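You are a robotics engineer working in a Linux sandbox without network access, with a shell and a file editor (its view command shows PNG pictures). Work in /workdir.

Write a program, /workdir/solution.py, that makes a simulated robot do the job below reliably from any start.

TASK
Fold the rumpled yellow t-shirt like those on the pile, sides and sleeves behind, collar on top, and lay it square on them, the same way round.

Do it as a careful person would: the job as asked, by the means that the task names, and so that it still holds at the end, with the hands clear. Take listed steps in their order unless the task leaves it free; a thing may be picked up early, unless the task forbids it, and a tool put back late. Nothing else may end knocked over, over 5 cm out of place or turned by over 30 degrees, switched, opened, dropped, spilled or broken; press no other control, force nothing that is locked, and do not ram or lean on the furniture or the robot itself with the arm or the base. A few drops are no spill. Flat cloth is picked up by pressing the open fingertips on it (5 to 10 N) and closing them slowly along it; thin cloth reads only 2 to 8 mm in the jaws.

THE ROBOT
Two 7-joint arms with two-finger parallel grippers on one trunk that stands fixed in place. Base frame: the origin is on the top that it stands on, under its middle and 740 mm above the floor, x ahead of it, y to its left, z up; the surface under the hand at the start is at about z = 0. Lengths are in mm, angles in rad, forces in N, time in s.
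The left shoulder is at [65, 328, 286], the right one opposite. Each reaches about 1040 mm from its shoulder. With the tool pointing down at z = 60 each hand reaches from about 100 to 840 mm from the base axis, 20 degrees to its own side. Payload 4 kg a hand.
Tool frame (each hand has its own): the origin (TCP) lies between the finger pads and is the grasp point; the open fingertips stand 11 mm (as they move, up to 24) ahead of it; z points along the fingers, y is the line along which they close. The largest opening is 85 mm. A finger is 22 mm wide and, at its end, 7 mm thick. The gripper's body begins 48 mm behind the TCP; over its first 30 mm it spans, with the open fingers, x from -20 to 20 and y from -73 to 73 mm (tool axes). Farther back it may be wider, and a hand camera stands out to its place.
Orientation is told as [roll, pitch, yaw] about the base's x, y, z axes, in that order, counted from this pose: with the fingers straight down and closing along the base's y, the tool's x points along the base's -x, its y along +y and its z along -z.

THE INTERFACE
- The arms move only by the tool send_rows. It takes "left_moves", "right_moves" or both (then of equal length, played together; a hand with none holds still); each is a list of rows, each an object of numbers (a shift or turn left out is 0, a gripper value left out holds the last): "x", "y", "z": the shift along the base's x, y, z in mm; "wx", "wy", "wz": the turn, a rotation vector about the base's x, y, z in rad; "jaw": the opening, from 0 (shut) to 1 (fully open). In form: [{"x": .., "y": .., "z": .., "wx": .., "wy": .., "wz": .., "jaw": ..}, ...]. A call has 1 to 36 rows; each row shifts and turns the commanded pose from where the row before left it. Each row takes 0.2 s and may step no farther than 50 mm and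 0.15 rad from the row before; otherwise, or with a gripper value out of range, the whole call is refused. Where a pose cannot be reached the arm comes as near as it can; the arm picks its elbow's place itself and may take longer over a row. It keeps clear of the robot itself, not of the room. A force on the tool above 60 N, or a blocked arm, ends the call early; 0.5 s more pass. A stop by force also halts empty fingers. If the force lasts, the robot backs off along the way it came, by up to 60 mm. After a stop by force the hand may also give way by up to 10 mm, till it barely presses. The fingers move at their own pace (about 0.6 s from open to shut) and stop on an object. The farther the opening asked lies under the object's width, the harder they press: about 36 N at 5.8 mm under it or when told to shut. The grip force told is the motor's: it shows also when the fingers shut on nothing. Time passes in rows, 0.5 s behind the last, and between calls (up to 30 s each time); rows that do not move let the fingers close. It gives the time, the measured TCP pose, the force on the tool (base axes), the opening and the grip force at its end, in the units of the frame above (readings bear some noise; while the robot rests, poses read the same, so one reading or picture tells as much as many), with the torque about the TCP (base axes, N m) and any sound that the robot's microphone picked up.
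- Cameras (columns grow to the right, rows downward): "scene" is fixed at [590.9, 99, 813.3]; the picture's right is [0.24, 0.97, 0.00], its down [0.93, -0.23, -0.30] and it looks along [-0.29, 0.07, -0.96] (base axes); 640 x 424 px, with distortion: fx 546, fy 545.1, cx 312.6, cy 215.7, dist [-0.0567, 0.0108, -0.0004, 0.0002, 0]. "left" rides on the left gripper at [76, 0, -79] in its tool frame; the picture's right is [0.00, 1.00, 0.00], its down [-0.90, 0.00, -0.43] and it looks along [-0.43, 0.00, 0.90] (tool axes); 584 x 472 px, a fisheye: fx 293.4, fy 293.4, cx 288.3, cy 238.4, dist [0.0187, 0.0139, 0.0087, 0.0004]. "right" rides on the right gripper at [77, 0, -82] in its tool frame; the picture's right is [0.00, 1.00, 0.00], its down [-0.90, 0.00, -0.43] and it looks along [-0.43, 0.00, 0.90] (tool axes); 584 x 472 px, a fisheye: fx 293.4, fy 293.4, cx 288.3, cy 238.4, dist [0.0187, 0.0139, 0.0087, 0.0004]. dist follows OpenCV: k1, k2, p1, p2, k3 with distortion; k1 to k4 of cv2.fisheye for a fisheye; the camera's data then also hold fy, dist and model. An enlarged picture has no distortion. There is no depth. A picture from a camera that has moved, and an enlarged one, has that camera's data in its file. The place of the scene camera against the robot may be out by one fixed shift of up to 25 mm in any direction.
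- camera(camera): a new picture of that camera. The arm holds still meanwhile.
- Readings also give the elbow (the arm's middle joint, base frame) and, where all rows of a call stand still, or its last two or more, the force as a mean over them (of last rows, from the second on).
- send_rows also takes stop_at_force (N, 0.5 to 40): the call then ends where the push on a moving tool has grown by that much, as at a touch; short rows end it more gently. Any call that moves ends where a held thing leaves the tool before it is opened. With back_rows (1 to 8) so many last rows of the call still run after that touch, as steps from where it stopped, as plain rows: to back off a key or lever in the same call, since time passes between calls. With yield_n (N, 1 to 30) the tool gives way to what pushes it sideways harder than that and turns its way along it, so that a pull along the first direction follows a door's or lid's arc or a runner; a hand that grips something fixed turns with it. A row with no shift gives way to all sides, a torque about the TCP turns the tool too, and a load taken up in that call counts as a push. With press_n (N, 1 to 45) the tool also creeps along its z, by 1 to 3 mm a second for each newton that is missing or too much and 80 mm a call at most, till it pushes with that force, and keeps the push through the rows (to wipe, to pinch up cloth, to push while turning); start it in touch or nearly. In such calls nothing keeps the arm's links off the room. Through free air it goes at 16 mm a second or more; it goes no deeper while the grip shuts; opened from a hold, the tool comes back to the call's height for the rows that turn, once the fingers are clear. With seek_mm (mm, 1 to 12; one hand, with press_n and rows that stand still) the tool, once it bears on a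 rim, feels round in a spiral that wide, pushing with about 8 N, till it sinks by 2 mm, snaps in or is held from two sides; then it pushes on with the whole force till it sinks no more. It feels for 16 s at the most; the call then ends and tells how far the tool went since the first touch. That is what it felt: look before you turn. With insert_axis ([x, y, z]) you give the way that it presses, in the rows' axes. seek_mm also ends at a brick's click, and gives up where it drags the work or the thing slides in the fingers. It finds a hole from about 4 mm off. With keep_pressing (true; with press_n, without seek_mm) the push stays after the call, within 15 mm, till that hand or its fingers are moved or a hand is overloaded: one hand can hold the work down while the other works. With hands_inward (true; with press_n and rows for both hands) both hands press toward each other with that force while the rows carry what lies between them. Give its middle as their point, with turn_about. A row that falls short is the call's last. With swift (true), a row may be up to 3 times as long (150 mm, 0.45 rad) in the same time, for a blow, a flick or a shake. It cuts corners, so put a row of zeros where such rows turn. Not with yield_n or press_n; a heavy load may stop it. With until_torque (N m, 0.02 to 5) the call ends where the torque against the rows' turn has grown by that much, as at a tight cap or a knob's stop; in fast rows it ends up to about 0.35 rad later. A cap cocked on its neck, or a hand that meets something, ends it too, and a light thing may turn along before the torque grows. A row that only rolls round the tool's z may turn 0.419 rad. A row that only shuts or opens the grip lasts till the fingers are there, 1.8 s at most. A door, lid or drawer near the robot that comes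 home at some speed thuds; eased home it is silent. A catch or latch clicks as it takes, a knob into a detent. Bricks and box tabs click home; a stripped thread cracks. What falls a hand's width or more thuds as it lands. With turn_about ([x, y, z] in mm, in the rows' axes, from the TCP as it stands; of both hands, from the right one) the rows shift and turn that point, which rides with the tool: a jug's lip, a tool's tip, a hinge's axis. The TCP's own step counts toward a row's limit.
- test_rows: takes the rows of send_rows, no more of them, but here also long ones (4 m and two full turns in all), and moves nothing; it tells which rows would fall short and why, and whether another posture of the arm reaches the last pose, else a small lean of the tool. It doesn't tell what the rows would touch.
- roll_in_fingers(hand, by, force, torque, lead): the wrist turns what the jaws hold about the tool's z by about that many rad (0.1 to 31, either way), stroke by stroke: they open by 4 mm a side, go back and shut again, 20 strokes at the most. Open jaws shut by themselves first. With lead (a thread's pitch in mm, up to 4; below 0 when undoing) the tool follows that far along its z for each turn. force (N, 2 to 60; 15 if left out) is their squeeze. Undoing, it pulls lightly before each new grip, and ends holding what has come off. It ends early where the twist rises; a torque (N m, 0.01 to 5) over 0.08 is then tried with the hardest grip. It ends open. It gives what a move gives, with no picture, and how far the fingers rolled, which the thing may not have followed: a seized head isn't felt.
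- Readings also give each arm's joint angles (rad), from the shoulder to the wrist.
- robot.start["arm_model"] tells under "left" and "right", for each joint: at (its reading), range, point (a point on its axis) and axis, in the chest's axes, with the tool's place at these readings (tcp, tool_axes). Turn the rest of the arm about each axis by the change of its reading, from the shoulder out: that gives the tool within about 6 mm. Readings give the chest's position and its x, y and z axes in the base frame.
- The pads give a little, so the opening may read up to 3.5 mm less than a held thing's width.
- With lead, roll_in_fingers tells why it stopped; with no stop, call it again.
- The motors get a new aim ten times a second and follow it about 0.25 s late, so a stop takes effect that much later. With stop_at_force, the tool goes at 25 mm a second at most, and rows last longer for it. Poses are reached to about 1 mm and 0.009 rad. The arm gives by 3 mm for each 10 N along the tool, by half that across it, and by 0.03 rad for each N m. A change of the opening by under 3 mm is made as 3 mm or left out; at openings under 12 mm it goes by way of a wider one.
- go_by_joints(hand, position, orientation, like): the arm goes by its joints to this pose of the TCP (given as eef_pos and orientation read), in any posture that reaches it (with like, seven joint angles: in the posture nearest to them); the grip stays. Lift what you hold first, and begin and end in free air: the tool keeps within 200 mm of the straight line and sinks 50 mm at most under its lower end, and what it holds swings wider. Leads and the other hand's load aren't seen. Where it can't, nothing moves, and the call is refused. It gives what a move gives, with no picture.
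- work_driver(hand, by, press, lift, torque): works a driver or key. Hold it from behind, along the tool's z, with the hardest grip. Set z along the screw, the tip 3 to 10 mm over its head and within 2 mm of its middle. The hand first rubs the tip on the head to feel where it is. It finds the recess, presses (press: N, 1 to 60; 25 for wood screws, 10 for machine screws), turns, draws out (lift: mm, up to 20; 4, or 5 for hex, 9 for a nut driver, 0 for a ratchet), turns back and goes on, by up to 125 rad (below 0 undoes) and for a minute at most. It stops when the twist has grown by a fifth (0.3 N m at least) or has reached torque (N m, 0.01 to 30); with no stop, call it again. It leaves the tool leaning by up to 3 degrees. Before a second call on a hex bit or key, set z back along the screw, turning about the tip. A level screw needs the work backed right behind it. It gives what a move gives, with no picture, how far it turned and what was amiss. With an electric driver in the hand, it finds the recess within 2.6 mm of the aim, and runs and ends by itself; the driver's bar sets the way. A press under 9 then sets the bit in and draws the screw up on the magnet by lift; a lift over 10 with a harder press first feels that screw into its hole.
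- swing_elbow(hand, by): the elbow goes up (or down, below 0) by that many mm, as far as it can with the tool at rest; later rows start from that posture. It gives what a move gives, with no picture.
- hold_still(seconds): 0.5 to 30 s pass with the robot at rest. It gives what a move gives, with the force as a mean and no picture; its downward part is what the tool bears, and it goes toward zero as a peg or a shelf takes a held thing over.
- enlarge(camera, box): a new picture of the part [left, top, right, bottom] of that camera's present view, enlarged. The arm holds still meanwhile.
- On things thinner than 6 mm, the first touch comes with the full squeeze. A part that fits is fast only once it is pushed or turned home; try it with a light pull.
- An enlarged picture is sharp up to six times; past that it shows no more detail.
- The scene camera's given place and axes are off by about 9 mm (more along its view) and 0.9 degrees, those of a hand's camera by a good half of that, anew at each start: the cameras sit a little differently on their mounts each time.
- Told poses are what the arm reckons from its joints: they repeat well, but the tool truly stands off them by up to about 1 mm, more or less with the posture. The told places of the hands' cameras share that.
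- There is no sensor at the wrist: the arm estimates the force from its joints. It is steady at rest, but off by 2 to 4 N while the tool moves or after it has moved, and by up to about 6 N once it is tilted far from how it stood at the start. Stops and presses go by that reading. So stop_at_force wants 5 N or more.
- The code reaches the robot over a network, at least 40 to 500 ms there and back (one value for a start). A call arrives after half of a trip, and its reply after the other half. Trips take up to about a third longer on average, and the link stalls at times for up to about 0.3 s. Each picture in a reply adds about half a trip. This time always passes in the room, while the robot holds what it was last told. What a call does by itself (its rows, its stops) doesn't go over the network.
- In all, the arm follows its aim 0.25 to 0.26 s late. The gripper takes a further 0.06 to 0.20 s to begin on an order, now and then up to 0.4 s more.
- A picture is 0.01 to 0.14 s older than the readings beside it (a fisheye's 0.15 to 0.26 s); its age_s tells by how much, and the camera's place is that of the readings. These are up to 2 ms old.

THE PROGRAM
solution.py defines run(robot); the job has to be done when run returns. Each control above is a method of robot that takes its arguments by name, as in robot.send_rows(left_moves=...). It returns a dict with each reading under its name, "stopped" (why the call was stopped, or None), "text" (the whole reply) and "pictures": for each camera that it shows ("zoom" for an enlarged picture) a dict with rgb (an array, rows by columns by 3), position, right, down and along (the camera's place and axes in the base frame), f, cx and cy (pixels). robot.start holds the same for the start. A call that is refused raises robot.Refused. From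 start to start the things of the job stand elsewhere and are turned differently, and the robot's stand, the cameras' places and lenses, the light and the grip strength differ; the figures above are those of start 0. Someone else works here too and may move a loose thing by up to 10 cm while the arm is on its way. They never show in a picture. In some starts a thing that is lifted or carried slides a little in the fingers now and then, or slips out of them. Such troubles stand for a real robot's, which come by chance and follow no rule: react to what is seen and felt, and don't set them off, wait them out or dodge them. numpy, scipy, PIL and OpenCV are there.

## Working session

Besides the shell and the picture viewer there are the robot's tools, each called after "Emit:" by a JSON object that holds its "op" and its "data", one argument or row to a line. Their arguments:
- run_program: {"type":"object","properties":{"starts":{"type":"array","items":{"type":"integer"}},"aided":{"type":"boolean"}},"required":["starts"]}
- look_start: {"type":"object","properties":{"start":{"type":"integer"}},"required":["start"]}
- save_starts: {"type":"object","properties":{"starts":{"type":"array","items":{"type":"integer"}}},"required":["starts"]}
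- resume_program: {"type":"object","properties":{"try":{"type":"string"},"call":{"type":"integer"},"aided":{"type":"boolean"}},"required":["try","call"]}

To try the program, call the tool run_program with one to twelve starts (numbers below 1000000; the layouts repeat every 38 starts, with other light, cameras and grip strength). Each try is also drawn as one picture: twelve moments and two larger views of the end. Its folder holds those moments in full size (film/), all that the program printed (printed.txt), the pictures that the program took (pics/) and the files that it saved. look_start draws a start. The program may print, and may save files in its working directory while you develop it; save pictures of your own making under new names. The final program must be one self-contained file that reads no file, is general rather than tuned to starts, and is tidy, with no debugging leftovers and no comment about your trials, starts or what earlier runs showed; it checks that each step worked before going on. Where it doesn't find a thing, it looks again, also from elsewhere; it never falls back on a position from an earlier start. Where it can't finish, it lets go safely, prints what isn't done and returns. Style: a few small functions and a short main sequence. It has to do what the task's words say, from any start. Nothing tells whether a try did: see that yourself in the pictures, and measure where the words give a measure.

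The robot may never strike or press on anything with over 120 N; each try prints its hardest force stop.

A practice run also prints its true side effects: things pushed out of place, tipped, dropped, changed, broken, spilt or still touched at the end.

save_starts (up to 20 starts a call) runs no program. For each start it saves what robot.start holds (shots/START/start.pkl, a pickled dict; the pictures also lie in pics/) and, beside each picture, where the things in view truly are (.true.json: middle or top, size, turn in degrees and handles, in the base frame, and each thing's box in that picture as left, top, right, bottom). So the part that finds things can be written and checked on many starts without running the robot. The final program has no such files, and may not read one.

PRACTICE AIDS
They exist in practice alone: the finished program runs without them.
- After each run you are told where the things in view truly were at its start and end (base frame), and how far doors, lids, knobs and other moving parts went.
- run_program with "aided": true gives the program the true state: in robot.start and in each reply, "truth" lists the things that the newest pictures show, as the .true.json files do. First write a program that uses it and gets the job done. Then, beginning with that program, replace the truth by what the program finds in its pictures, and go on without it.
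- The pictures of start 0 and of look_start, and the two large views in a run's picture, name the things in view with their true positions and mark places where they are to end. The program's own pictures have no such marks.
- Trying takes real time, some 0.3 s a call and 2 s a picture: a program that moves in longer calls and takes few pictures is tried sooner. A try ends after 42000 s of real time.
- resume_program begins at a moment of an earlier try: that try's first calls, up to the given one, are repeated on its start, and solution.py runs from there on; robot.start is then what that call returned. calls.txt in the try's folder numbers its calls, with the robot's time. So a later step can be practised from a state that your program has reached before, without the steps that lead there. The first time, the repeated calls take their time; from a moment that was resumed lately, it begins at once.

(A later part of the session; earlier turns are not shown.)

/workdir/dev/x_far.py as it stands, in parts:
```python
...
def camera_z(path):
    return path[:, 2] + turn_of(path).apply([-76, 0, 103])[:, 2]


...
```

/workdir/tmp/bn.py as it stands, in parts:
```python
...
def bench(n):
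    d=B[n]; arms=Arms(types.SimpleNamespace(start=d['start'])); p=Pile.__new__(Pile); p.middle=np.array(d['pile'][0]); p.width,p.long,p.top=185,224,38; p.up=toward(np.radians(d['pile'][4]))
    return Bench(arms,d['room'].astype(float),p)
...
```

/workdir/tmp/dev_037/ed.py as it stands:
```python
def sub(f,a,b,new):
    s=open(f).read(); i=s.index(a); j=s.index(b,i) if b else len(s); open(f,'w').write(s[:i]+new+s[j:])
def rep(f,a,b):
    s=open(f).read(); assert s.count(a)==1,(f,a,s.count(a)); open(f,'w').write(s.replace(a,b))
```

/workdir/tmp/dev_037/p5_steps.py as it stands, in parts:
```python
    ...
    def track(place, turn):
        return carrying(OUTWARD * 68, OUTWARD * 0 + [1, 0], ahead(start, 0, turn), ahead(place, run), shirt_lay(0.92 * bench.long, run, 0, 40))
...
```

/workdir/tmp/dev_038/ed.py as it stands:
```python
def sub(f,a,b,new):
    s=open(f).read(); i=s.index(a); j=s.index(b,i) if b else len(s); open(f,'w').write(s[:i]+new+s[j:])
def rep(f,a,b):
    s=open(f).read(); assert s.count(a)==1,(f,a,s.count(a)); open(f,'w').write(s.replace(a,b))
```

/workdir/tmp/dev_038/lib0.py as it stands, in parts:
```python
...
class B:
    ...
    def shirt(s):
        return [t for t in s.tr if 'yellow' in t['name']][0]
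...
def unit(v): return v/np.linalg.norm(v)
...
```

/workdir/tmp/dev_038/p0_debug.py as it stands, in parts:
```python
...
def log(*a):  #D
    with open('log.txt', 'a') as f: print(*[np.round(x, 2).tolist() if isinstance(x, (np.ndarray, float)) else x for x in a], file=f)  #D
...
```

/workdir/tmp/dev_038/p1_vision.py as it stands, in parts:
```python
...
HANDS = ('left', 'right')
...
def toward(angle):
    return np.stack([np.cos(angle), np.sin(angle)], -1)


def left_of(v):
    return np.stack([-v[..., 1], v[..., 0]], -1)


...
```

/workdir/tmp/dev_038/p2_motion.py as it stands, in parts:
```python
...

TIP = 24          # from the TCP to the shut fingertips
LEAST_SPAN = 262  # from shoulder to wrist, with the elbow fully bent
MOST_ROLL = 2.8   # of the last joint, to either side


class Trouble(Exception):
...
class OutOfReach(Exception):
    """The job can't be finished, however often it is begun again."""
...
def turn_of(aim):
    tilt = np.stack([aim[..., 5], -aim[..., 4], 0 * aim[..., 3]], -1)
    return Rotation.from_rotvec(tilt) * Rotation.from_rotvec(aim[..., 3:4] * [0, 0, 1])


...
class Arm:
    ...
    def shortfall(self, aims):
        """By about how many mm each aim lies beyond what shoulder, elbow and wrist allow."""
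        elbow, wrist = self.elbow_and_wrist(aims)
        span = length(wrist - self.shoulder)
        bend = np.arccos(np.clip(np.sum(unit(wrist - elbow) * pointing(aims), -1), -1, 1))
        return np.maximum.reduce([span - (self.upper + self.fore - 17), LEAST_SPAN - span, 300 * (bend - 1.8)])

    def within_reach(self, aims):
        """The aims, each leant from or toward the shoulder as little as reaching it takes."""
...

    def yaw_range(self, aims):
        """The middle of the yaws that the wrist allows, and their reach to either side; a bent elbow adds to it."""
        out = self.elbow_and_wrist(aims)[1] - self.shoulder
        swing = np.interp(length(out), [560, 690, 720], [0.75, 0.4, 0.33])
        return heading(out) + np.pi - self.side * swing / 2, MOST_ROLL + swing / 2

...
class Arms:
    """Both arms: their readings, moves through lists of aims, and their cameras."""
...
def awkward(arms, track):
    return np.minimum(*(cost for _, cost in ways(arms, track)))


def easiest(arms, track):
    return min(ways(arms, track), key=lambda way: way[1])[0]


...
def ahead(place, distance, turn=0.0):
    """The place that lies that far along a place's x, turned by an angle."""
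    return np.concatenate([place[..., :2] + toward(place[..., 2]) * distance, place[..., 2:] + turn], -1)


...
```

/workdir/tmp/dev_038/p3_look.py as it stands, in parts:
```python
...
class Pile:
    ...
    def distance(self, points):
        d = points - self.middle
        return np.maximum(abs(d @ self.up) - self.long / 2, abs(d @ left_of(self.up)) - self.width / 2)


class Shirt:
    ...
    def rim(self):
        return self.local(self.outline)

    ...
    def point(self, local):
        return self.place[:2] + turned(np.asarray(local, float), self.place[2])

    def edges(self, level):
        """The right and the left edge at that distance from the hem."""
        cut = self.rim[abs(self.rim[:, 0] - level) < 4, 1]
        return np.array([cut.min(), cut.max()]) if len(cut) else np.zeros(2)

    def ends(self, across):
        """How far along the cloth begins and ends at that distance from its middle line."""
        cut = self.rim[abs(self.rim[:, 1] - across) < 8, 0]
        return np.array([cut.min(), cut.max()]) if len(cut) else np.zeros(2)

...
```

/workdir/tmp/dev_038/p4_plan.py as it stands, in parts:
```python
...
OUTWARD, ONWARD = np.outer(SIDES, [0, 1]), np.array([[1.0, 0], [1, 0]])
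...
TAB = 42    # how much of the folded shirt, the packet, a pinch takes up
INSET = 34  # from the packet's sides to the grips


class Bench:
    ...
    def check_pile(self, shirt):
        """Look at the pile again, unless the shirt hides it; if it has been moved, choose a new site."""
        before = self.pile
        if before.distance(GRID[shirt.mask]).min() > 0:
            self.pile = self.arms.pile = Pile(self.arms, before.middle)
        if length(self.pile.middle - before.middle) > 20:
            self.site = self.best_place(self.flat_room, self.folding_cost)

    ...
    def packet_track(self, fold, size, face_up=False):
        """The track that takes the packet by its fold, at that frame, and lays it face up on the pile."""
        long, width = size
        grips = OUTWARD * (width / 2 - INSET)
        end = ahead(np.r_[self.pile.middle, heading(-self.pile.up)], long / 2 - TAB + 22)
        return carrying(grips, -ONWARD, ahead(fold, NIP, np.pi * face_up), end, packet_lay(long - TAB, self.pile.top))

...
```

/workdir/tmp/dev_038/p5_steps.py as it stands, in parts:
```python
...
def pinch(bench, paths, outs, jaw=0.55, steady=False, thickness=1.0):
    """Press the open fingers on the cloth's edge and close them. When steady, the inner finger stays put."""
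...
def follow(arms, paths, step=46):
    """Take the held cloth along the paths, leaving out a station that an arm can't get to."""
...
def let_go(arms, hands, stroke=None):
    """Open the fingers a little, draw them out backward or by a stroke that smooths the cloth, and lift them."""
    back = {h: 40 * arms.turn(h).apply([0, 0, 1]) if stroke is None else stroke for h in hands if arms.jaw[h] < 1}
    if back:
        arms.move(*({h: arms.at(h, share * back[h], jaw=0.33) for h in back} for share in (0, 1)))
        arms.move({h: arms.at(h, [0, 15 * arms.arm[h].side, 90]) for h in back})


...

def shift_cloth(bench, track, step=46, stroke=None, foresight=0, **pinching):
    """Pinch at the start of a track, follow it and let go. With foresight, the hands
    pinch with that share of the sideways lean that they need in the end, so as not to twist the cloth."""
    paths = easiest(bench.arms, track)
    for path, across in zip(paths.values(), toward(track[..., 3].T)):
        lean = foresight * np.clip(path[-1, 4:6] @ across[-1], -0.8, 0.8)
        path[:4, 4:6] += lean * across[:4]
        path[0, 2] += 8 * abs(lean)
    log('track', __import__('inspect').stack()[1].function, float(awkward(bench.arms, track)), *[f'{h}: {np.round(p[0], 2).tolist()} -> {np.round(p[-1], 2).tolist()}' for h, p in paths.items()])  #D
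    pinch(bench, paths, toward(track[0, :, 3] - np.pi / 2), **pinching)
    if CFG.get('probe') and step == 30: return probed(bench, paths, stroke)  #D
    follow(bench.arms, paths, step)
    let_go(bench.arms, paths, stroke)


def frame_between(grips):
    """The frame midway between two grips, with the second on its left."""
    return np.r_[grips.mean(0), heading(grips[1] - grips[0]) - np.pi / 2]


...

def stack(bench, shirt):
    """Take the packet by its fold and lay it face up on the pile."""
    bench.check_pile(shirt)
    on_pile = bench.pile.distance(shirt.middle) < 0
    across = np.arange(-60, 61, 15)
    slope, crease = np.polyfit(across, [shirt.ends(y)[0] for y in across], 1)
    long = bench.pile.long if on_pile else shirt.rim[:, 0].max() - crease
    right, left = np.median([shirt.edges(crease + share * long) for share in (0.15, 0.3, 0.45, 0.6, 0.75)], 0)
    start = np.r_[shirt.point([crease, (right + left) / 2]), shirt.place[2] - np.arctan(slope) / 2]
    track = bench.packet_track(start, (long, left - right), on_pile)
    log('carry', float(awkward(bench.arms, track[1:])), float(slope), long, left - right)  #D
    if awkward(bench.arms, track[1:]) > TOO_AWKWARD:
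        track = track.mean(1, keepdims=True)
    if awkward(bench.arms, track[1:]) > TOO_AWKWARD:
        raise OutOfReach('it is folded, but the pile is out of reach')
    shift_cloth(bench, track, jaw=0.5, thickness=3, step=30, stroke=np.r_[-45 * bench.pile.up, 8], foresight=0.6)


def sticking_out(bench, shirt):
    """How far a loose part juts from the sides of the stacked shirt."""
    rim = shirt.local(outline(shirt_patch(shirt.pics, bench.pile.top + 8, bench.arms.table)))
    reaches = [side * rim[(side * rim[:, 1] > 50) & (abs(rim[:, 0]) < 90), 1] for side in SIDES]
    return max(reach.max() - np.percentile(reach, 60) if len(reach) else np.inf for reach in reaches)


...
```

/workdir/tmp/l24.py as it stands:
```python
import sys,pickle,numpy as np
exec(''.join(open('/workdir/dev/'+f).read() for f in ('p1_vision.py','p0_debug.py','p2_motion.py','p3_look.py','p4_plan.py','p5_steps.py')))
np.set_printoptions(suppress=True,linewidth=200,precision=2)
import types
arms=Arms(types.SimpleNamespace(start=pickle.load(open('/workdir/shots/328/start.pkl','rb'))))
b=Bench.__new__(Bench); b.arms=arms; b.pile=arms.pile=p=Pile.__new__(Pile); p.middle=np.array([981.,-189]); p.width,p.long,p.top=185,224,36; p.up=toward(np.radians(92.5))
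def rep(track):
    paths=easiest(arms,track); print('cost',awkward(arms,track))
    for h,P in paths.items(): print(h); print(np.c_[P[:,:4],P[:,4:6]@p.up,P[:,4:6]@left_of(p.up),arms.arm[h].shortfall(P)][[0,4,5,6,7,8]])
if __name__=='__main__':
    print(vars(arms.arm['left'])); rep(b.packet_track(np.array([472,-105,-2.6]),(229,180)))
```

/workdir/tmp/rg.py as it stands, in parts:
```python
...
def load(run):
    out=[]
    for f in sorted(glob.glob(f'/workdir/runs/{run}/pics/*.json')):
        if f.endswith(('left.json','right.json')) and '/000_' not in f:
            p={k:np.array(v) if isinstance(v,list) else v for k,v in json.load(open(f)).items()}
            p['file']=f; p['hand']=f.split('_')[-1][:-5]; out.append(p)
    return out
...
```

```bash
cd /workdir/tmp; cat > tw.py <<'P'
import re,glob,numpy as np
np.set_printoptions(suppress=True,precision=2,linewidth=200)
rows=[]
for d in sorted(glob.glob('/workdir/runs/03[0-7]_start*')):
    try: L=open(d+'/log.txt').read()
    except: continue
    t=list(re.finditer(r'^track stack \S+ (\w+): (\[.*?\]) -> (\[.*?\]) (\w+): (\[.*?\]) -> (\[.*?\])',L,re.M))
    if not t: continue
    t=t[0]; m=re.search(r'TRUE end name=yellow t-shirt centre=(\[.*?\]) corners=(\[\[.*?\]\]) top_z=(\S+) own_corners=.*? lies_open=(\S+) neck=(\[.*?\])',L[t.end():])
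    if not m: continue
    c,k,tz,op,n=(np.array(eval(x)) for x in m.groups())
    p=re.findall(r'^pile (\[.*?\]) \S+ \S+ (\S+) (\S+)',L[:t.start()],re.M)[-1]; mid=np.array(eval(p[0])); a=np.radians(float(p[2])); R=np.array([[np.cos(a),np.sin(a)],[-np.sin(a),np.cos(a)]])
    k2=(k[:,:2]-mid)@R.T; k2=k2[np.lexsort((k2[:,1]>0,k2[:,0]>0))]
    E=np.array([eval(t[3]),eval(t[6])]); E=E[np.argsort(E[:,:2]@R[1])]; ln=E[:,4:6]@R.T
    s=int(d.split('start')[1]); rows.append((ln[:,1].mean(),d[-12:],s%38,ln.T.ravel(),k2.round().astype(int).tolist(),((n[:2]-mid)@R.T).round(),((c[:2]-mid)@R.T).round(),float(tz)))
for r in sorted(rows,key=lambda r:r[0]): print('%.2f'%r[0],*r[1:])
P
python3 tw.py
```

```text
-0.89 037_start317 13 [ 0.6  -0.38 -0.68 -1.09] [[-92, -97], [-140, 59], [106, -130], [74, 106]] [107.  15.] [-14. -13.] 78.0
-0.88 /037_start89 13 [ 0.6  -0.41 -0.65 -1.11] [[-110, -97], [-138, 68], [108, -76], [72, 101]] [97. 22.] [-25.  -4.] 75.0
-0.86 /030_start51 13 [ 0.61 -0.34 -0.65 -1.06] [[-111, -100], [-96, 77], [105, -87], [79, 102]] [106.   1.] [-11. -11.] 86.0
-0.81 /030_start48 10 [-0.2   0.34 -0.63 -0.99] [[-134, -91], [-111, 80], [96, -100], [103, 84]] [108. -24.] [-19. -13.] 78.0
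-0.70 /031_start50 12 [-0.27  0.34 -0.59 -0.81] [[-128, -97], [-106, 92], [90, -93], [95, 89]] [ 99. -17.] [-18.  -9.] 76.0
-0.62 /033_start60 22 [-0.06  0.43 -0.5  -0.74] [[-121, -107], [-127, 73], [108, -79], [88, 106]] [110.  20.] [-21.  -6.] 76.0
-0.59 /030_start59 21 [ 0.24  0.55 -0.39 -0.8 ] [[-107, -94], [-113, 83], [120, -80], [102, 105]] [121.  17.] [-10.  -2.] 75.0
-0.58 037_start325 21 [ 0.26  0.57 -0.37 -0.8 ] [[-109, -87], [-94, 82], [119, -87], [111, 85]] [118. -24.] [-2. -6.] 77.0
-0.55 037_start231 3 [-0.15  0.39 -0.45 -0.64] [[-124, -90], [-110, 91], [104, -111], [108, 83]] [118. -14.] [-14.  -8.] 75.0
-0.44 /033_start63 25 [ 0.13  0.5  -0.36 -0.52] [[-122, -102], [-118, 79], [96, -94], [96, 79]] [105.   2.] [-21. -11.] 77.0
-0.44 037_start329 25 [ 0.12  0.5  -0.35 -0.52] [[-119, -89], [-116, 94], [103, -93], [99, 88]] [112.   1.] [-16.   0.] 79.0
-0.42 /033_start52 14 [ 0.14  0.52 -0.35 -0.5 ] [[-125, -84], [-104, 86], [108, -99], [119, 68]] [118. -14.] [-13. -10.] 77.0
-0.39 /030_start69 31 [ 0.25 -0.21 -0.04 -0.75] [[-120, -91], [-136, 78], [98, -75], [79, 100]] [100.  12.] [-28.   1.] 78.0
-0.38 /031_start65 27 [ 0.08  0.51 -0.34 -0.41] [[-132, -88], [-112, 94], [83, -87], [94, 76]] [ 94. -23.] [-25.  -6.] 73.0
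-0.34 /031_start75 37 [ 0.36  0.58 -0.22 -0.45] [[-114, -75], [-101, 97], [115, -56], [92, 101]] [108.  20.] [-13.   9.] 79.0
-0.33 037_start303 37 [ 0.34  0.58 -0.23 -0.43] [[-118, -89], [-108, 83], [111, -94], [112, 77]] [118. -21.] [-18.  -8.] 77.0
-0.33 /030_start68 30 [ 0.5   0.07 -0.02 -0.63] [[-111, -92], [-117, 87], [108, -75], [88, 107]] [105.   9.] [-14.  -1.] 76.0
-0.32 /034_start47 9 [ 0.5   0.07 -0.02 -0.63] [[-106, -90], [-117, 85], [110, -80], [98, 100]] [115.   6.] [-15.   1.] 77.0
-0.32 /037_start55 17 [ 0.5   0.05 -0.02 -0.62] [[-108, -92], [-117, 90], [112, -75], [97, 96]] [110.   9.] [-16.   2.] 75.0
-0.32 /033_start75 37 [ 0.36  0.59 -0.22 -0.43] [[-111, -95], [-109, 83], [104, -94], [98, 73]] [108. -12.] [-14.  -7.] 79.0
-0.30 /034_start39 1 [ 0.4  -0.01 -0.02 -0.59] [[-113, -93], [-115, 92], [108, -74], [95, 93]] [106.   4.] [-19.  -1.] 75.0
-0.30 /034_start45 7 [ 0.4   0.05 -0.02 -0.58] [[-114, -91], [-120, 80], [111, -84], [106, 91]] [114.   2.] [-13.  -2.] 74.0
-0.30 s/033_start1 1 [ 0.4   0.02 -0.02 -0.58] [[-116, -97], [-115, 93], [98, -85], [84, 93]] [105.   6.] [-18.  -1.] 77.0
-0.25 /030_start54 16 [ 0.6   0.24  0.   -0.51] [[-116, -92], [-116, 87], [118, -84], [98, 99]] [116.   0.] [-18.  -3.] 77.0
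-0.25 037_start320 16 [ 0.6   0.22 -0.   -0.5 ] [[-115, -92], [-111, 83], [113, -85], [98, 91]] [122. -12.] [-12.  -5.] 88.0
-0.24 037_start312 8 [ 0.6   0.26  0.   -0.48] [[-126, -89], [-109, 95], [84, -102], [95, 73]] [ 98. -15.] [-24.  -5.] 78.0
-0.23 /034_start67 29 [ 0.6   0.21 -0.   -0.46] [[-111, -89], [-113, 91], [109, -85], [102, 91]] [114.   1.] [-11.   1.] 74.0
-0.19 /034_start66 28 [ 0.6  -0.32  0.   -0.39] [[-107, -98], [-129, 87], [102, -75], [93, 97]] [103.  14.] [-22.  -1.] 80.0
-0.19 /031_start49 11 [ 0.6   0.39 -0.   -0.37] [[-115, -92], [-121, 87], [101, -88], [108, 91]] [120.  -5.] [-16.  -1.] 79.0
-0.19 /030_start61 23 [ 0.6   0.39  0.   -0.38] [[-95, -84], [-107, 92], [86, -111], [95, 74]] [104. -26.] [-15.  -8.] 82.0
-0.17 037_start309 5 [ 0.51  0.61 -0.09 -0.25] [[-112, -83], [-108, 83], [96, -98], [107, 89]] [111. -11.] [-12.  -2.] 78.0
-0.17 /030_start43 5 [ 0.51  0.6  -0.08 -0.25] [[-113, -94], [-110, 80], [114, -89], [121, 45]] [109. -11.] [-21.  -6.] 80.0
-0.16 /034_start53 15 [ 0.6  -0.29 -0.   -0.33] [[-109, -97], [-131, 89], [106, -68], [89, 93]] [99.  4.] [-24.  -0.] 81.0
-0.16 /031_start43 5 [ 0.51  0.6  -0.08 -0.25] [[-124, -82], [-123, 90], [89, -74], [52, 124]] [83. 30.] [-26.   9.] 75.0
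-0.16 /031_start81 5 [ 0.51  0.6  -0.08 -0.25] [[-113, -91], [-133, 96], [105, -50], [66, 124]] [95. 23.] [-23.  13.] 71.0
-0.16 /030_start57 19 [ 0.6  -0.3  -0.   -0.31] [[-111, -86], [-117, 84], [105, -82], [114, 61]] [103.   8.] [-18.  -3.] 74.0
-0.16 /030_start71 33 [ 0.6  -0.27 -0.   -0.31] [[-111, -98], [-118, 93], [110, -81], [98, 91]] [110.   4.] [-18.  -4.] 77.0
-0.16 034_start119 5 [ 0.51  0.6  -0.09 -0.23] [[-106, -106], [-127, 65], [117, -93], [85, 94]] [114. -14.] [-16. -18.] 74.0
-0.16 /031_start38 0 [ 0.6  -0.3  -0.   -0.31] [[-115, -93], [-120, 88], [104, -84], [91, 92]] [103.   5.] [-20.  -1.] 75.0
-0.15 /033_start43 5 [ 0.51  0.6  -0.08 -0.22] [[-110, -96], [-100, 88], [87, -112], [111, 79]] [116. -16.] [-8. -5.] 77.0
-0.15 /031_start44 6 [ 0.6  -0.27  0.   -0.31] [[-115, -85], [-123, 93], [111, -68], [91, 104]] [105.  16.] [-18.   5.] 76.0
-0.12 /033_start40 2 [ 0.44  0.6  -0.12 -0.12] [[-105, -89], [-113, 82], [103, -119], [90, 112]] [122.   7.] [-11.  -4.] 81.0
-0.10 037_start306 2 [ 0.46  0.59 -0.11 -0.1 ] [[-109, -89], [-115, 88], [92, -98], [93, 84]] [106. -22.] [-18.  -1.] 84.0
-0.10 /034_start78 2 [ 0.46  0.6  -0.1  -0.1 ] [[-111, -91], [-117, 88], [104, -89], [82, 106]] [106.  -1.] [-18.  -1.] 76.0
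-0.06 /031_start58 20 [ 0.4   0.6  -0.11 -0.  ] [[-93, -91], [-104, 89], [134, -74], [98, 107]] [122.  15.] [3. 2.] 84.0
-0.06 /033_start58 20 [ 0.4   0.6  -0.11 -0.  ] [[-114, -84], [-107, 87], [103, -99], [101, 91]] [114.  -9.] [-11.  -4.] 79.0
-0.05 /030_start58 20 [ 0.41  0.6  -0.11  0.  ] [[-104, -99], [-108, 91], [101, -100], [96, 104]] [113. -14.] [-9.  3.] 76.0
-0.00 /031_start56 18 [ 0.6  0.6 -0.  -0. ] [[-111, -86], [-113, 103], [104, -93], [105, 74]] [116. -16.] [-12.   5.] 74.0
-0.00 /030_start56 18 [ 0.59  0.59 -0.   -0.  ] [[-114, -91], [-124, 111], [99, -94], [101, 92]] [110. -16.] [-19.  14.] 69.0
0.00 /033_start94 18 [0.59 0.59 0.   0.  ] [[-115, -91], [-104, 81], [104, -99], [87, 90]] [107.  -1.] [-11.  -9.] 77.0
0.00 034_start132 18 [0.6 0.6 0.  0. ] [[-119, -59], [-98, 91], [92, -114], [104, 90]] [115.  -9.] [-11.  -4.] 80.0
0.00 /033_start56 18 [0.6 0.6 0.  0. ] [[-108, -76], [-104, 92], [94, -68], [83, 90]] [93. 13.] [-13.   3.] 79.0
```

```bash
cd /workdir/dev; cat > e12.py <<'P'
from ed import *
f='p5_steps.py'
sub(f,'def shift_cloth(','def frame_between(','''def shift_cloth(bench, track, stroke=None, steady=False):
    """Pinch at the start of a track, follow it and let go."""
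    paths = easiest(bench.arms, track)
    log('track', __import__('inspect').stack()[1].function, float(awkward(bench.arms, track)), *[f'{h}: {np.round(p[0], 2).tolist()} -> {np.round(p[-1], 2).tolist()}' for h, p in paths.items()])  #D
    pinch(bench, paths, toward(track[0, :, 3] - np.pi / 2), steady=steady)
    follow(bench.arms, paths)
    let_go(bench.arms, paths, stroke)


''')
sub(f,'def stack(','def sticking_out(','''def packet_paths(bench, track):
    """The hands' paths for the packet's track. They allow for cloth landing off to where the fingers lean,
    keep to the packet's nearer side for a far pile, and lean from the start so as not to twist the cloth."""
    up, across = bench.pile.up, toward(track[:, 0, 3])
    lean = np.mean([path[-1, 4:6] for path in easiest(bench.arms, track).values()], 0)
    aside = lean @ across[-1]
    far = np.interp(abs(aside), [0.85, 1.2], [0, 1])
    track[..., :2] -= 16 * far * np.sign(aside) * across[:, None]
    track[4:, :, :2] -= THROW * aside * across[-1] + 6 * far * up
    paths = easiest(bench.arms, track)
    for path in paths.values():
        early = 0.6 * np.clip(path[-1, 4:6] @ across[-1], -0.8, 0.8)
        path[:4, 4:6] += early * across[:4]
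        path[0, 2] += 8 * abs(early)
        path[-2:, :2] -= THROW * (1 - far) * ((path[-1, 4:6] - lean) @ up) * up
    log('track stack', float(aside), *[f'{h}: {np.round(p[0], 2).tolist()} -> {np.round(p[-1], 2).tolist()}' for h, p in paths.items()])  #D
    return paths


def lay_packet(bench, paths):
    """Lay the held packet down. A hand that can't get to the end lets go on the way, and the other one finishes."""
    arms, stroke = bench.arms, np.r_[-45 * bench.pile.up, 8]
    for hand, other in (HANDS, HANDS[::-1]):
        if len(paths) == 2 and not arms.arm[hand].gets_to(paths[hand])[-1]:
            fine = {h: np.vstack([path[:-3], np.linspace(path[-3], path[-2], 11), path[-1]]) for h, path in paths.items()}
            last = np.flatnonzero(arms.arm[hand].gets_to(fine[hand]))[-1]
            follow(arms, {h: path[:last + 1] for h, path in fine.items()}, step=30)
            let_go(arms, [hand])
            paths = {other: fine[other][last:]}
            stroke[:2] += 25 * unit(fine[other][-1, :2] - fine[hand][-1, :2])
    follow(arms, paths, step=30)
    let_go(arms, paths, stroke)


def stack(bench, shirt):
    """Take the packet by its fold and lay it face up on the pile."""
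    bench.check_pile(shirt)
    on_pile = bench.pile.distance(shirt.middle) < 0
    across = np.arange(-60, 61, 15)
    slope, crease = np.polyfit(across, [shirt.ends(y)[0] for y in across], 1)
    long = bench.pile.long if on_pile else shirt.rim[:, 0].max() - crease
    right, left = np.median([shirt.edges(crease + share * long) for share in (0.15, 0.3, 0.45, 0.6, 0.75)], 0)
    start = np.r_[shirt.point([crease, (right + left) / 2]), shirt.place[2] - np.arctan(slope) / 2]
    paths = packet_paths(bench, bench.packet_track(start, (long, left - right), on_pile))
    log('carry', float(slope), long, left - right)  #D
    if not all(bench.arms.arm[hand].gets_to(path)[[0, -4]].all() for hand, path in paths.items()):
        raise OutOfReach('it is folded, but the pile is too far off')
    pinch(bench, paths, ONWARD, jaw=0.5, thickness=3)
    lay_packet(bench, paths)


''')
rep('p4_plan.py','INSET = 34  # from the packet\'s sides to the grips\n','INSET = 34  # from the packet\'s sides to the grips\nTHROW = 14  # how far the packet lands off for each rad that the fingers lean\n')
rep('p2_motion.py','''    def yaw_range(self, aims):''','''    def gets_to(self, aims):
        """Whether the hand can be brought to each aim, with its camera clear of the table."""
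        aims = self.within_reach(aims)
        return (self.shortfall(aims) < 8) & (aims[:, 2] + turn_of(aims).apply(CAMERA)[:, 2] > 30)

    def yaw_range(self, aims):''')
rep('p2_motion.py','''TIP = 24          # from the TCP to the shut fingertips
LEAST_SPAN = 262  # from shoulder to wrist, with the elbow fully bent
MOST_ROLL = 2.8   # of the last joint, to either side
''','''TIP = 24                # from the TCP to the shut fingertips
CAMERA = [76, 0, 103]   # from the fingertips to the hand's camera
LEAST_SPAN = 262        # from shoulder to wrist, with the elbow fully bent
MOST_ROLL = 2.8         # of the last joint, to either side
'''.replace('[76, 0, 103]   ','[-76, 0, 103]  '))
P
python3 e12.py; cd ../tmp; cat > l24c.py <<'P'
exec(open('l24.py').read().split("if __name__")[0])
for mid in ([981,-189],[930,-189],[879,-187],[1020,-189],[981,-260]):
    p.middle=np.array(mid,float); print(mid)
    for h,P in packet_paths(b,b.packet_track(np.array([477,-105,-2.665]),(229,180))).items():
        print(h); print(np.c_[P[:,:4],P[:,4:6]@p.up,P[:,4:6]@left_of(p.up),arms.arm[h].shortfall(P),P[:,2]+turn_of(P).apply(CAMERA)[:,2],arms.arm[h].gets_to(P)][[0,5,6,7,8]])
P
python3 l24c.py; tail -5 log.txt | cut -c1-60
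```

```text
[981, -189]
left
[[ 431.53  -47.45    8.84   -1.09   -0.44   -0.2  -123.84   65.11    1.  ]
 [ 886.73 -104.53  221.      0.04    0.01   -1.02   -4.05  210.76    1.  ]
 [ 890.08 -181.26  176.2     0.04   -0.16   -1.12   -0.69  152.28    1.  ]
 [ 893.75 -265.38   84.      0.04   -0.45   -1.34   19.78   29.15    0.  ]
 [ 894.97 -293.35   60.      0.04   -0.48   -1.32   41.05    7.1     0.  ]]
right
[[ 482.91 -146.97    8.84    2.05   -0.44   -0.2  -214.06  135.3     1.  ]
 [ 998.62  -99.65  221.      3.19    0.78   -0.91   -3.32  312.24    1.  ]
 [1001.97 -176.37  176.2     3.19    0.71   -0.89   -3.48  273.49    1.  ]
 [1005.64 -260.49   84.      3.19    0.63   -0.92   -2.41  185.66    1.  ]
 [1006.86 -288.47   60.      3.19    0.6    -0.95   -1.66  162.48    1.  ]]
[930, -189]
left
[[ 434.02  -52.28    8.84   -1.09   -0.44   -0.2  -128.8    65.11    1.  ]
 [ 844.43 -102.11  221.      0.04    0.05   -0.9    -6.23  225.83    1.  ]
 [ 847.78 -178.84  176.2     0.04   -0.09   -0.98   -3.46  170.35    1.  ]
 [ 851.33 -260.25   84.      0.04   -0.35   -1.16   -4.48   52.07    1.  ]
 [ 852.56 -288.23   60.      0.04   -0.51   -1.29    4.44    9.29    0.  ]]
right
[[ 485.4  -151.8     8.6     2.05   -0.41   -0.19 -210.76  134.4     1.  ]
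 [ 956.32  -97.23  221.      3.19    0.75   -0.71   -1.13  318.56    1.  ]
 [ 959.67 -173.95  176.2     3.19    0.69   -0.69   -0.48  278.46    1.  ]
 [ 963.46 -260.64   84.      3.19    0.63   -0.72   -3.28  190.32    1.  ]
 [ 964.68 -288.61   60.      3.19    0.6    -0.75   -4.4   167.44    1.  ]]
[879, -187]
left
[[ 438.5   -60.95    8.84   -1.09   -0.44   -0.2  -137.75   65.11    1.  ]
 [ 806.01  -95.9   221.      0.04    0.11   -0.78   -3.12  240.05    1.  ]
 [ 809.36 -172.63  176.2     0.04   -0.04   -0.87   -4.4   185.03    1.  ]
 [ 812.77 -250.77   84.      0.04   -0.23   -0.97   -5.09   77.8     1.  ]
 [ 813.99 -278.74   60.      0.04   -0.33   -1.05   -6.34   42.57    1.  ]]
right
[[ 489.88 -160.47    7.76    2.05   -0.31   -0.14 -203.76  130.39    1.  ]
 [ 917.9   -91.01  221.      3.19    0.74   -0.58   -5.78  319.96    1.  ]
 [ 921.25 -167.74  176.2     3.19    0.68   -0.57   -5.45  278.98    1.  ]
 [ 925.21 -258.36   84.      3.19    0.63   -0.57   -3.61  190.56    1.  ]
 [ 926.43 -286.33   60.      3.19    0.61   -0.57    0.63  167.76    1.  ]]
[1020, -189]
left
[[ 431.53  -47.45    8.84   -1.09   -0.44   -0.2  -123.84   65.11    1.  ]
 [ 925.58 -104.54  221.      0.04   -0.03   -1.14   -0.12  195.53    1.  ]
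 [ 928.93 -181.27  176.2     0.04   -0.26   -1.32   -0.19  126.44    1.  ]
 [ 932.6  -265.38   84.      0.04   -0.42   -1.36   51.34   27.22    0.  ]
 [ 933.82 -293.36   60.      0.04   -0.45   -1.34   72.1     5.1     0.  ]]
right
[[ 482.91 -146.97    8.84    2.05   -0.44   -0.2  -214.06  135.3     1.  ]
 [1037.47  -99.65  221.      3.19    0.82   -1.15   -0.19  298.17    1.  ]
 [1040.82 -176.38  176.2     3.19    0.73   -1.14   -2.43  260.87    1.  ]
 [1044.49 -260.5    84.      3.19    0.63   -1.27   -0.08  166.43    1.  ]
 [1045.72 -288.47   60.      3.19    0.6    -1.3     4.98  142.74    1.  ]]
[981, -260]
left
[[ 431.53  -47.45    8.84   -1.09   -0.44   -0.2  -123.84   65.11    1.  ]
 [ 886.66 -175.53  221.      0.04   -0.15   -1.12   -3.23  196.81    1.  ]
 [ 890.01 -252.26  176.2     0.04   -0.41   -1.31   -0.3   125.67    1.  ]
 [ 893.68 -336.38   84.      0.04   -0.55   -1.32   58.74   29.2     0.  ]
 [ 894.9  -364.35   60.      0.04   -0.56   -1.28   81.33    9.58    0.  ]]
right
[[ 482.91 -146.97    8.84    2.05   -0.44   -0.2  -214.06  135.3     1.  ]
 [ 998.55 -170.65  221.      3.19    0.71   -0.89   -3.41  317.89    1.  ]
 [1001.9  -247.38  176.2     3.19    0.64   -0.9    -2.9   277.92    1.  ]
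 [1005.58 -331.5    84.      3.19    0.56   -0.95   -1.54  189.12    1.  ]
 [1006.8  -359.47   60.      3.19    0.53   -1.     -3.15  164.96    1.  ]]
track stack -1.32 left: [431.53, -47.45, 8.84, -1.09, 0.22, 
track stack -1.08 left: [434.02, -52.28, 8.84, -1.09, 0.22, 
track stack -0.87 left: [438.5, -60.95, 8.84, -1.09, 0.22, -
track stack -1.33 left: [431.53, -47.45, 8.84, -1.09, 0.22, 
track stack -1.33 left: [431.53, -47.45, 8.84, -1.09, 0.22, 
```

```bash
cd /workdir/dev; python3 - <<'P'
from ed import *
rep('p5_steps.py',"gets_to(path)[[0, -4]].all() for","gets_to(path)[-1 if on_pile else -4] for")
P
cd ../tmp; cat > l38.py <<'P'
exec(open('l24.py').read().split("if __name__")[0]); import re,glob
log=lambda *a:0
seen={}
for d in sorted(glob.glob('/workdir/runs/0[23]?_start*')):
    try: L=open(d+'/log.txt').read()
    except: continue
    pl=re.findall(r'^pile (\[.*?\]) (\S+) (\S+) (\S+) (\S+)',L,re.M); pk=re.findall(r'^packet (\[.*?\])',L,re.M)
    if pl and pk: seen[int(d.split('start')[1])%38]=(d,[eval(x) for x in pl[-1]],eval(pk[-1]))
for n,(d,pl,pk) in sorted(seen.items()):
    s=int(d.split('start')[1]); import os
    arms=Arms(types.SimpleNamespace(start=pickle.load(open(f'/workdir/shots/{s if os.path.exists(f"/workdir/shots/{s}") else n}/start.pkl','rb')))); b.arms=arms; arms.pile=p
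    p.middle=np.array(pl[0]); p.width,p.long,p.top=pl[1:4]; p.up=toward(np.radians(pl[4]))
    P=packet_paths(b,b.packet_track(np.array(pk)/[1,1,57.3],(229,188)))
    print(n,d[-12:],p.middle.round(),round(pl[4]),*[(h,arms.arm[h].gets_to(q).astype(int),arms.arm[h].shortfall(arms.arm[h].within_reach(q)).max().round().item(),(q[:,2]+turn_of(q).apply(CAMERA)[:,2])[[0,-1]].round()) for h,q in P.items()])
print(set(range(38))-set(seen))
P
python3 l38.py
```

```text
Traceback (most recent call last):
  File "/workdir/tmp/l38.py", line 13, in <module>
    P=packet_paths(b,b.packet_track(np.array(pk)/[1,1,57.3],(229,188)))
                                    ~~~~~~~~~~~~^~~~~~~~~~~
ValueError: operands could not be broadcast together with shapes (2,) (3,) 
```

```bash
cd /workdir/tmp; sed -i 's/if pl and pk: seen/if pl and pk and len(eval(pk[-1]))==3: seen/' l38.py; python3 l38.py
```

```text
2 037_start306 [541. 273.] 137 ('right', array([1, 1, 1, 1, 1, 1, 1, 1, 1]), -0.0, array([104., 155.])) ('left', array([1, 1, 1, 1, 1, 1, 1, 1, 1]), -1.0, array([112., 161.]))
3 037_start231 [753. 204.] 138 ('right', array([1, 1, 1, 1, 1, 1, 1, 1, 1]), -0.0, array([76., 98.])) ('left', array([1, 1, 1, 1, 1, 1, 1, 1, 1]), -1.0, array([126., 189.]))
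5 037_start309 [543. 345.] 137 ('right', array([1, 1, 1, 1, 1, 1, 1, 1, 1]), -1.0, array([ 98., 141.])) ('left', array([1, 1, 1, 1, 1, 1, 1, 1, 1]), -7.0, array([112., 160.]))
8 037_start312 [388. 375.] -177 ('right', array([1, 1, 1, 1, 1, 1, 1, 1, 1]), -1.0, array([ 84., 121.])) ('left', array([1, 1, 1, 1, 1, 1, 1, 1, 1]), -40.0, array([108., 153.]))
13 /037_start89 [ 881. -189.] 93 ('left', array([1, 1, 1, 1, 1, 1, 1, 1, 1]), -0.0, array([65., 44.])) ('right', array([1, 1, 1, 1, 1, 1, 1, 1, 1]), -0.0, array([132., 169.]))
16 037_start320 [387. 376.] -177 ('right', array([1, 1, 1, 1, 1, 1, 1, 1, 1]), -0.0, array([ 84., 121.])) ('left', array([1, 1, 1, 1, 1, 1, 1, 1, 1]), -40.0, array([108., 153.]))
17 /037_start55 [489. 378.] -178 ('right', array([1, 1, 1, 1, 1, 1, 1, 1, 1]), -2.0, array([ 76., 104.])) ('left', array([1, 1, 1, 1, 1, 1, 1, 1, 1]), -3.0, array([109., 155.]))
21 037_start325 [682. 415.] 137 ('right', array([1, 1, 1, 1, 1, 1, 1, 1, 1]), -0.0, array([70., 89.])) ('left', array([1, 1, 1, 1, 1, 1, 1, 1, 1]), -0.0, array([124., 184.]))
24 037_start328 [ 981. -189.] 93 ('left', array([1, 1, 1, 1, 1, 1, 1, 0, 0]), 40.0, array([65.,  9.])) ('right', array([1, 1, 1, 1, 1, 1, 1, 1, 1]), -0.0, array([135., 161.]))
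25 037_start329 [682. 276.] 138 ('right', array([1, 1, 1, 1, 1, 1, 1, 1, 1]), -1.0, array([ 84., 108.])) ('left', array([1, 1, 1, 1, 1, 1, 1, 1, 1]), -1.0, array([123., 185.]))
37 037_start303 [611. 344.] 137 ('right', array([1, 1, 1, 1, 1, 1, 1, 1, 1]), -0.0, array([ 90., 128.])) ('left', array([1, 1, 1, 1, 1, 1, 1, 1, 1]), -0.0, array([118., 174.]))
{0, 1, 4, 6, 7, 9, 10, 11, 12, 14, 15, 18, 19, 20, 22, 23, 26, 27, 28, 29, 30, 31, 32, 33, 34, 35, 36}
```

```bash
cd /workdir/tmp; python3 - <<'P'
s=open('l38.py').read()
s=s.replace("pk=re.findall(r'^packet (\\[.*?\\])',L,re.M)","pk=re.findall(r'^(?:half|flat) (\\[.*?\\])',L,re.M); pk=[x for x in pk if x.count(',')==2 and x.count('[')==1]").replace("np.array(pk)/[1,1,57.3]","ahead(np.array(pk)/[1,1,57.3],205)").replace("0[23]?_","0[0-3]?_")
open('l38.py','w').write(s)
P
python3 l38.py | sed 's/array//g'
```

```text
0 /031_start38 [292. 402.] -133 ('right', ([1, 1, 1, 1, 1, 1, 1, 1, 1]), -0.0, ([ 94., 136.])) ('left', ([1, 1, 1, 1, 1, 1, 1, 1, 1]), -68.0, ([108., 149.]))
1 /034_start39 [537. 327.] -178 ('right', ([1, 1, 1, 1, 1, 1, 1, 1, 1]), -1.0, ([ 78., 112.])) ('left', ([1, 1, 1, 1, 1, 1, 1, 1, 1]), -2.0, ([109., 164.]))
2 037_start306 [541. 273.] 137 ('right', ([1, 1, 1, 1, 1, 1, 1, 1, 1]), -0.0, ([104., 155.])) ('left', ([1, 1, 1, 1, 1, 1, 1, 1, 1]), -1.0, ([112., 161.]))
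3 037_start231 [753. 204.] 138 ('right', ([1, 1, 1, 1, 1, 1, 1, 1, 1]), -0.0, ([76., 98.])) ('left', ([1, 1, 1, 1, 1, 1, 1, 1, 1]), -1.0, ([126., 189.]))
4 s/023_start4 [587. 382.] -173 ('right', ([1, 1, 1, 1, 1, 1, 1, 1, 1]), -1.0, ([70., 91.])) ('left', ([1, 1, 1, 1, 1, 1, 1, 1, 1]), -3.0, ([109., 169.]))
5 037_start309 [543. 345.] 137 ('right', ([1, 1, 1, 1, 1, 1, 1, 1, 1]), -1.0, ([ 98., 141.])) ('left', ([1, 1, 1, 1, 1, 1, 1, 1, 1]), -7.0, ([112., 160.]))
6 /031_start44 [291. 402.] -133 ('right', ([1, 1, 1, 1, 1, 1, 1, 1, 1]), -1.0, ([ 93., 134.])) ('left', ([1, 1, 1, 1, 1, 1, 1, 1, 1]), -67.0, ([108., 149.]))
7 /034_start45 [536. 325.] 180 ('right', ([1, 1, 1, 1, 1, 1, 1, 1, 1]), -2.0, ([ 79., 109.])) ('left', ([1, 1, 1, 1, 1, 1, 1, 1, 1]), -2.0, ([109., 160.]))
8 037_start312 [388. 375.] -177 ('right', ([1, 1, 1, 1, 1, 1, 1, 1, 1]), -1.0, ([ 84., 121.])) ('left', ([1, 1, 1, 1, 1, 1, 1, 1, 1]), -40.0, ([108., 153.]))
9 /034_start47 [487. 377.] -178 ('right', ([1, 1, 1, 1, 1, 1, 1, 1, 1]), -1.0, ([ 76., 103.])) ('left', ([1, 1, 1, 1, 1, 1, 1, 1, 1]), -1.0, ([109., 156.]))
10 /030_start48 [823. 274.] 137 ('right', ([1, 1, 1, 1, 1, 1, 1, 1, 1]), -2.0, ([65., 62.])) ('left', ([1, 1, 1, 1, 1, 1, 1, 1, 1]), -1.0, ([131., 190.]))
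11 /031_start49 [286. 376.] -177 ('right', ([1, 1, 1, 1, 1, 1, 1, 1, 1]), -3.0, ([ 92., 132.])) ('left', ([1, 1, 1, 1, 1, 1, 1, 1, 1]), -64.0, ([108., 153.]))
12 /031_start50 [821. 203.] 136 ('right', ([1, 1, 1, 1, 1, 1, 1, 1, 1]), -3.0, ([66., 79.])) ('left', ([1, 1, 1, 1, 1, 1, 1, 1, 1]), -0.0, ([131., 188.]))
13 /037_start89 [ 881. -189.] 93 ('left', ([1, 1, 1, 1, 1, 1, 1, 1, 1]), -0.0, ([65., 44.])) ('right', ([1, 1, 1, 1, 1, 1, 1, 1, 1]), -0.0, ([132., 169.]))
14 /033_start52 [680. 275.] 136 ('right', ([1, 1, 1, 1, 1, 1, 1, 1, 1]), -3.0, ([ 87., 127.])) ('left', ([1, 1, 1, 1, 1, 1, 1, 1, 1]), -3.0, ([123., 186.]))
15 /034_start53 [292. 400.] -134 ('right', ([1, 1, 1, 1, 1, 1, 1, 1, 1]), -4.0, ([ 93., 134.])) ('left', ([1, 1, 1, 1, 1, 1, 1, 1, 1]), -67.0, ([108., 149.]))
16 037_start320 [387. 376.] -177 ('right', ([1, 1, 1, 1, 1, 1, 1, 1, 1]), -0.0, ([ 84., 121.])) ('left', ([1, 1, 1, 1, 1, 1, 1, 1, 1]), -40.0, ([108., 153.]))
17 /037_start55 [489. 378.] -178 ('right', ([1, 1, 1, 1, 1, 1, 1, 1, 1]), -2.0, ([ 76., 104.])) ('left', ([1, 1, 1, 1, 1, 1, 1, 1, 1]), -3.0, ([109., 155.]))
18 034_start132 [470. 275.] 137 ('right', ([1, 1, 1, 1, 1, 1, 1, 1, 1]), -12.0, ([108., 152.])) ('left', ([1, 1, 1, 1, 1, 1, 1, 1, 1]), -7.0, ([108., 145.]))
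19 /030_start57 [291. 400.] -133 ('right', ([1, 1, 1, 1, 1, 1, 1, 1, 1]), -1.0, ([ 94., 140.])) ('left', ([1, 1, 1, 1, 1, 1, 1, 1, 1]), -64.0, ([108., 153.]))
20 /033_start58 [539. 201.] 137 ('right', ([1, 1, 1, 1, 1, 1, 1, 1, 1]), -6.0, ([108., 144.])) ('left', ([1, 1, 1, 1, 1, 1, 1, 1, 1]), -3.0, ([113., 166.]))
21 037_start325 [682. 415.] 137 ('right', ([1, 1, 1, 1, 1, 1, 1, 1, 1]), -0.0, ([70., 89.])) ('left', ([1, 1, 1, 1, 1, 1, 1, 1, 1]), -0.0, ([124., 184.]))
22 /033_start60 [753. 273.] 138 ('right', ([1, 1, 1, 1, 1, 1, 1, 1, 1]), -1.0, ([71., 90.])) ('left', ([1, 1, 1, 1, 1, 1, 1, 1, 1]), -1.0, ([127., 194.]))
23 /030_start61 [291. 379.] -178 ('right', ([1, 1, 1, 1, 1, 1, 1, 1, 1]), -2.0, ([ 92., 127.])) ('left', ([1, 1, 1, 1, 1, 1, 1, 1, 1]), -68.0, ([108., 149.]))
24 037_start328 [ 981. -189.] 93 ('left', ([1, 1, 1, 1, 1, 1, 1, 0, 0]), 40.0, ([65.,  9.])) ('right', ([1, 1, 1, 1, 1, 1, 1, 1, 1]), -0.0, ([135., 161.]))
25 037_start329 [682. 276.] 138 ('right', ([1, 1, 1, 1, 1, 1, 1, 1, 1]), -1.0, ([ 84., 108.])) ('left', ([1, 1, 1, 1, 1, 1, 1, 1, 1]), -1.0, ([123., 185.]))
27 /031_start65 [687. 206.] 136 ('right', ([1, 1, 1, 1, 1, 1, 1, 1, 1]), -1.0, ([ 89., 111.])) ('left', ([1, 1, 1, 1, 1, 1, 1, 1, 1]), -0.0, ([123., 179.]))
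28 /034_start66 [255. 434.] -133 ('right', ([1, 1, 1, 1, 1, 1, 1, 1, 1]), -2.0, ([ 90., 127.])) ('left', ([1, 1, 1, 1, 1, 1, 1, 1, 1]), -65.0, ([108., 149.]))
29 /034_start67 [438. 326.] -178 ('right', ([1, 1, 1, 1, 1, 1, 1, 1, 1]), -3.0, ([ 86., 121.])) ('left', ([1, 1, 1, 1, 1, 1, 1, 1, 1]), -18.0, ([108., 149.]))
30 /030_start68 [491. 376.] -179 ('right', ([1, 1, 1, 1, 1, 1, 1, 1, 1]), -2.0, ([76., 99.])) ('left', ([1, 1, 1, 1, 1, 1, 1, 1, 1]), -1.0, ([109., 152.]))
31 /030_start69 [588. 376.] -176 ('right', ([1, 1, 1, 1, 1, 1, 1, 1, 1]), -2.0, ([69., 91.])) ('left', ([1, 1, 1, 1, 1, 1, 1, 1, 1]), -2.0, ([110., 170.]))
32 /010_start32 [337. 427.] -178 ('right', ([1, 1, 1, 1, 1, 1, 1, 1, 1]), -0.0, ([ 81., 114.])) ('left', ([1, 1, 1, 1, 1, 1, 1, 1, 1]), -56.0, ([108., 153.]))
33 /030_start71 [291. 399.] -134 ('right', ([1, 1, 1, 1, 1, 1, 1, 1, 1]), -5.0, ([ 94., 135.])) ('left', ([1, 1, 1, 1, 1, 1, 1, 1, 1]), -67.0, ([108., 149.]))
37 037_start303 [611. 344.] 137 ('right', ([1, 1, 1, 1, 1, 1, 1, 1, 1]), -0.0, ([ 90., 128.])) ('left', ([1, 1, 1, 1, 1, 1, 1, 1, 1]), -0.0, ([118., 174.]))
{26, 35, 34, 36}
```

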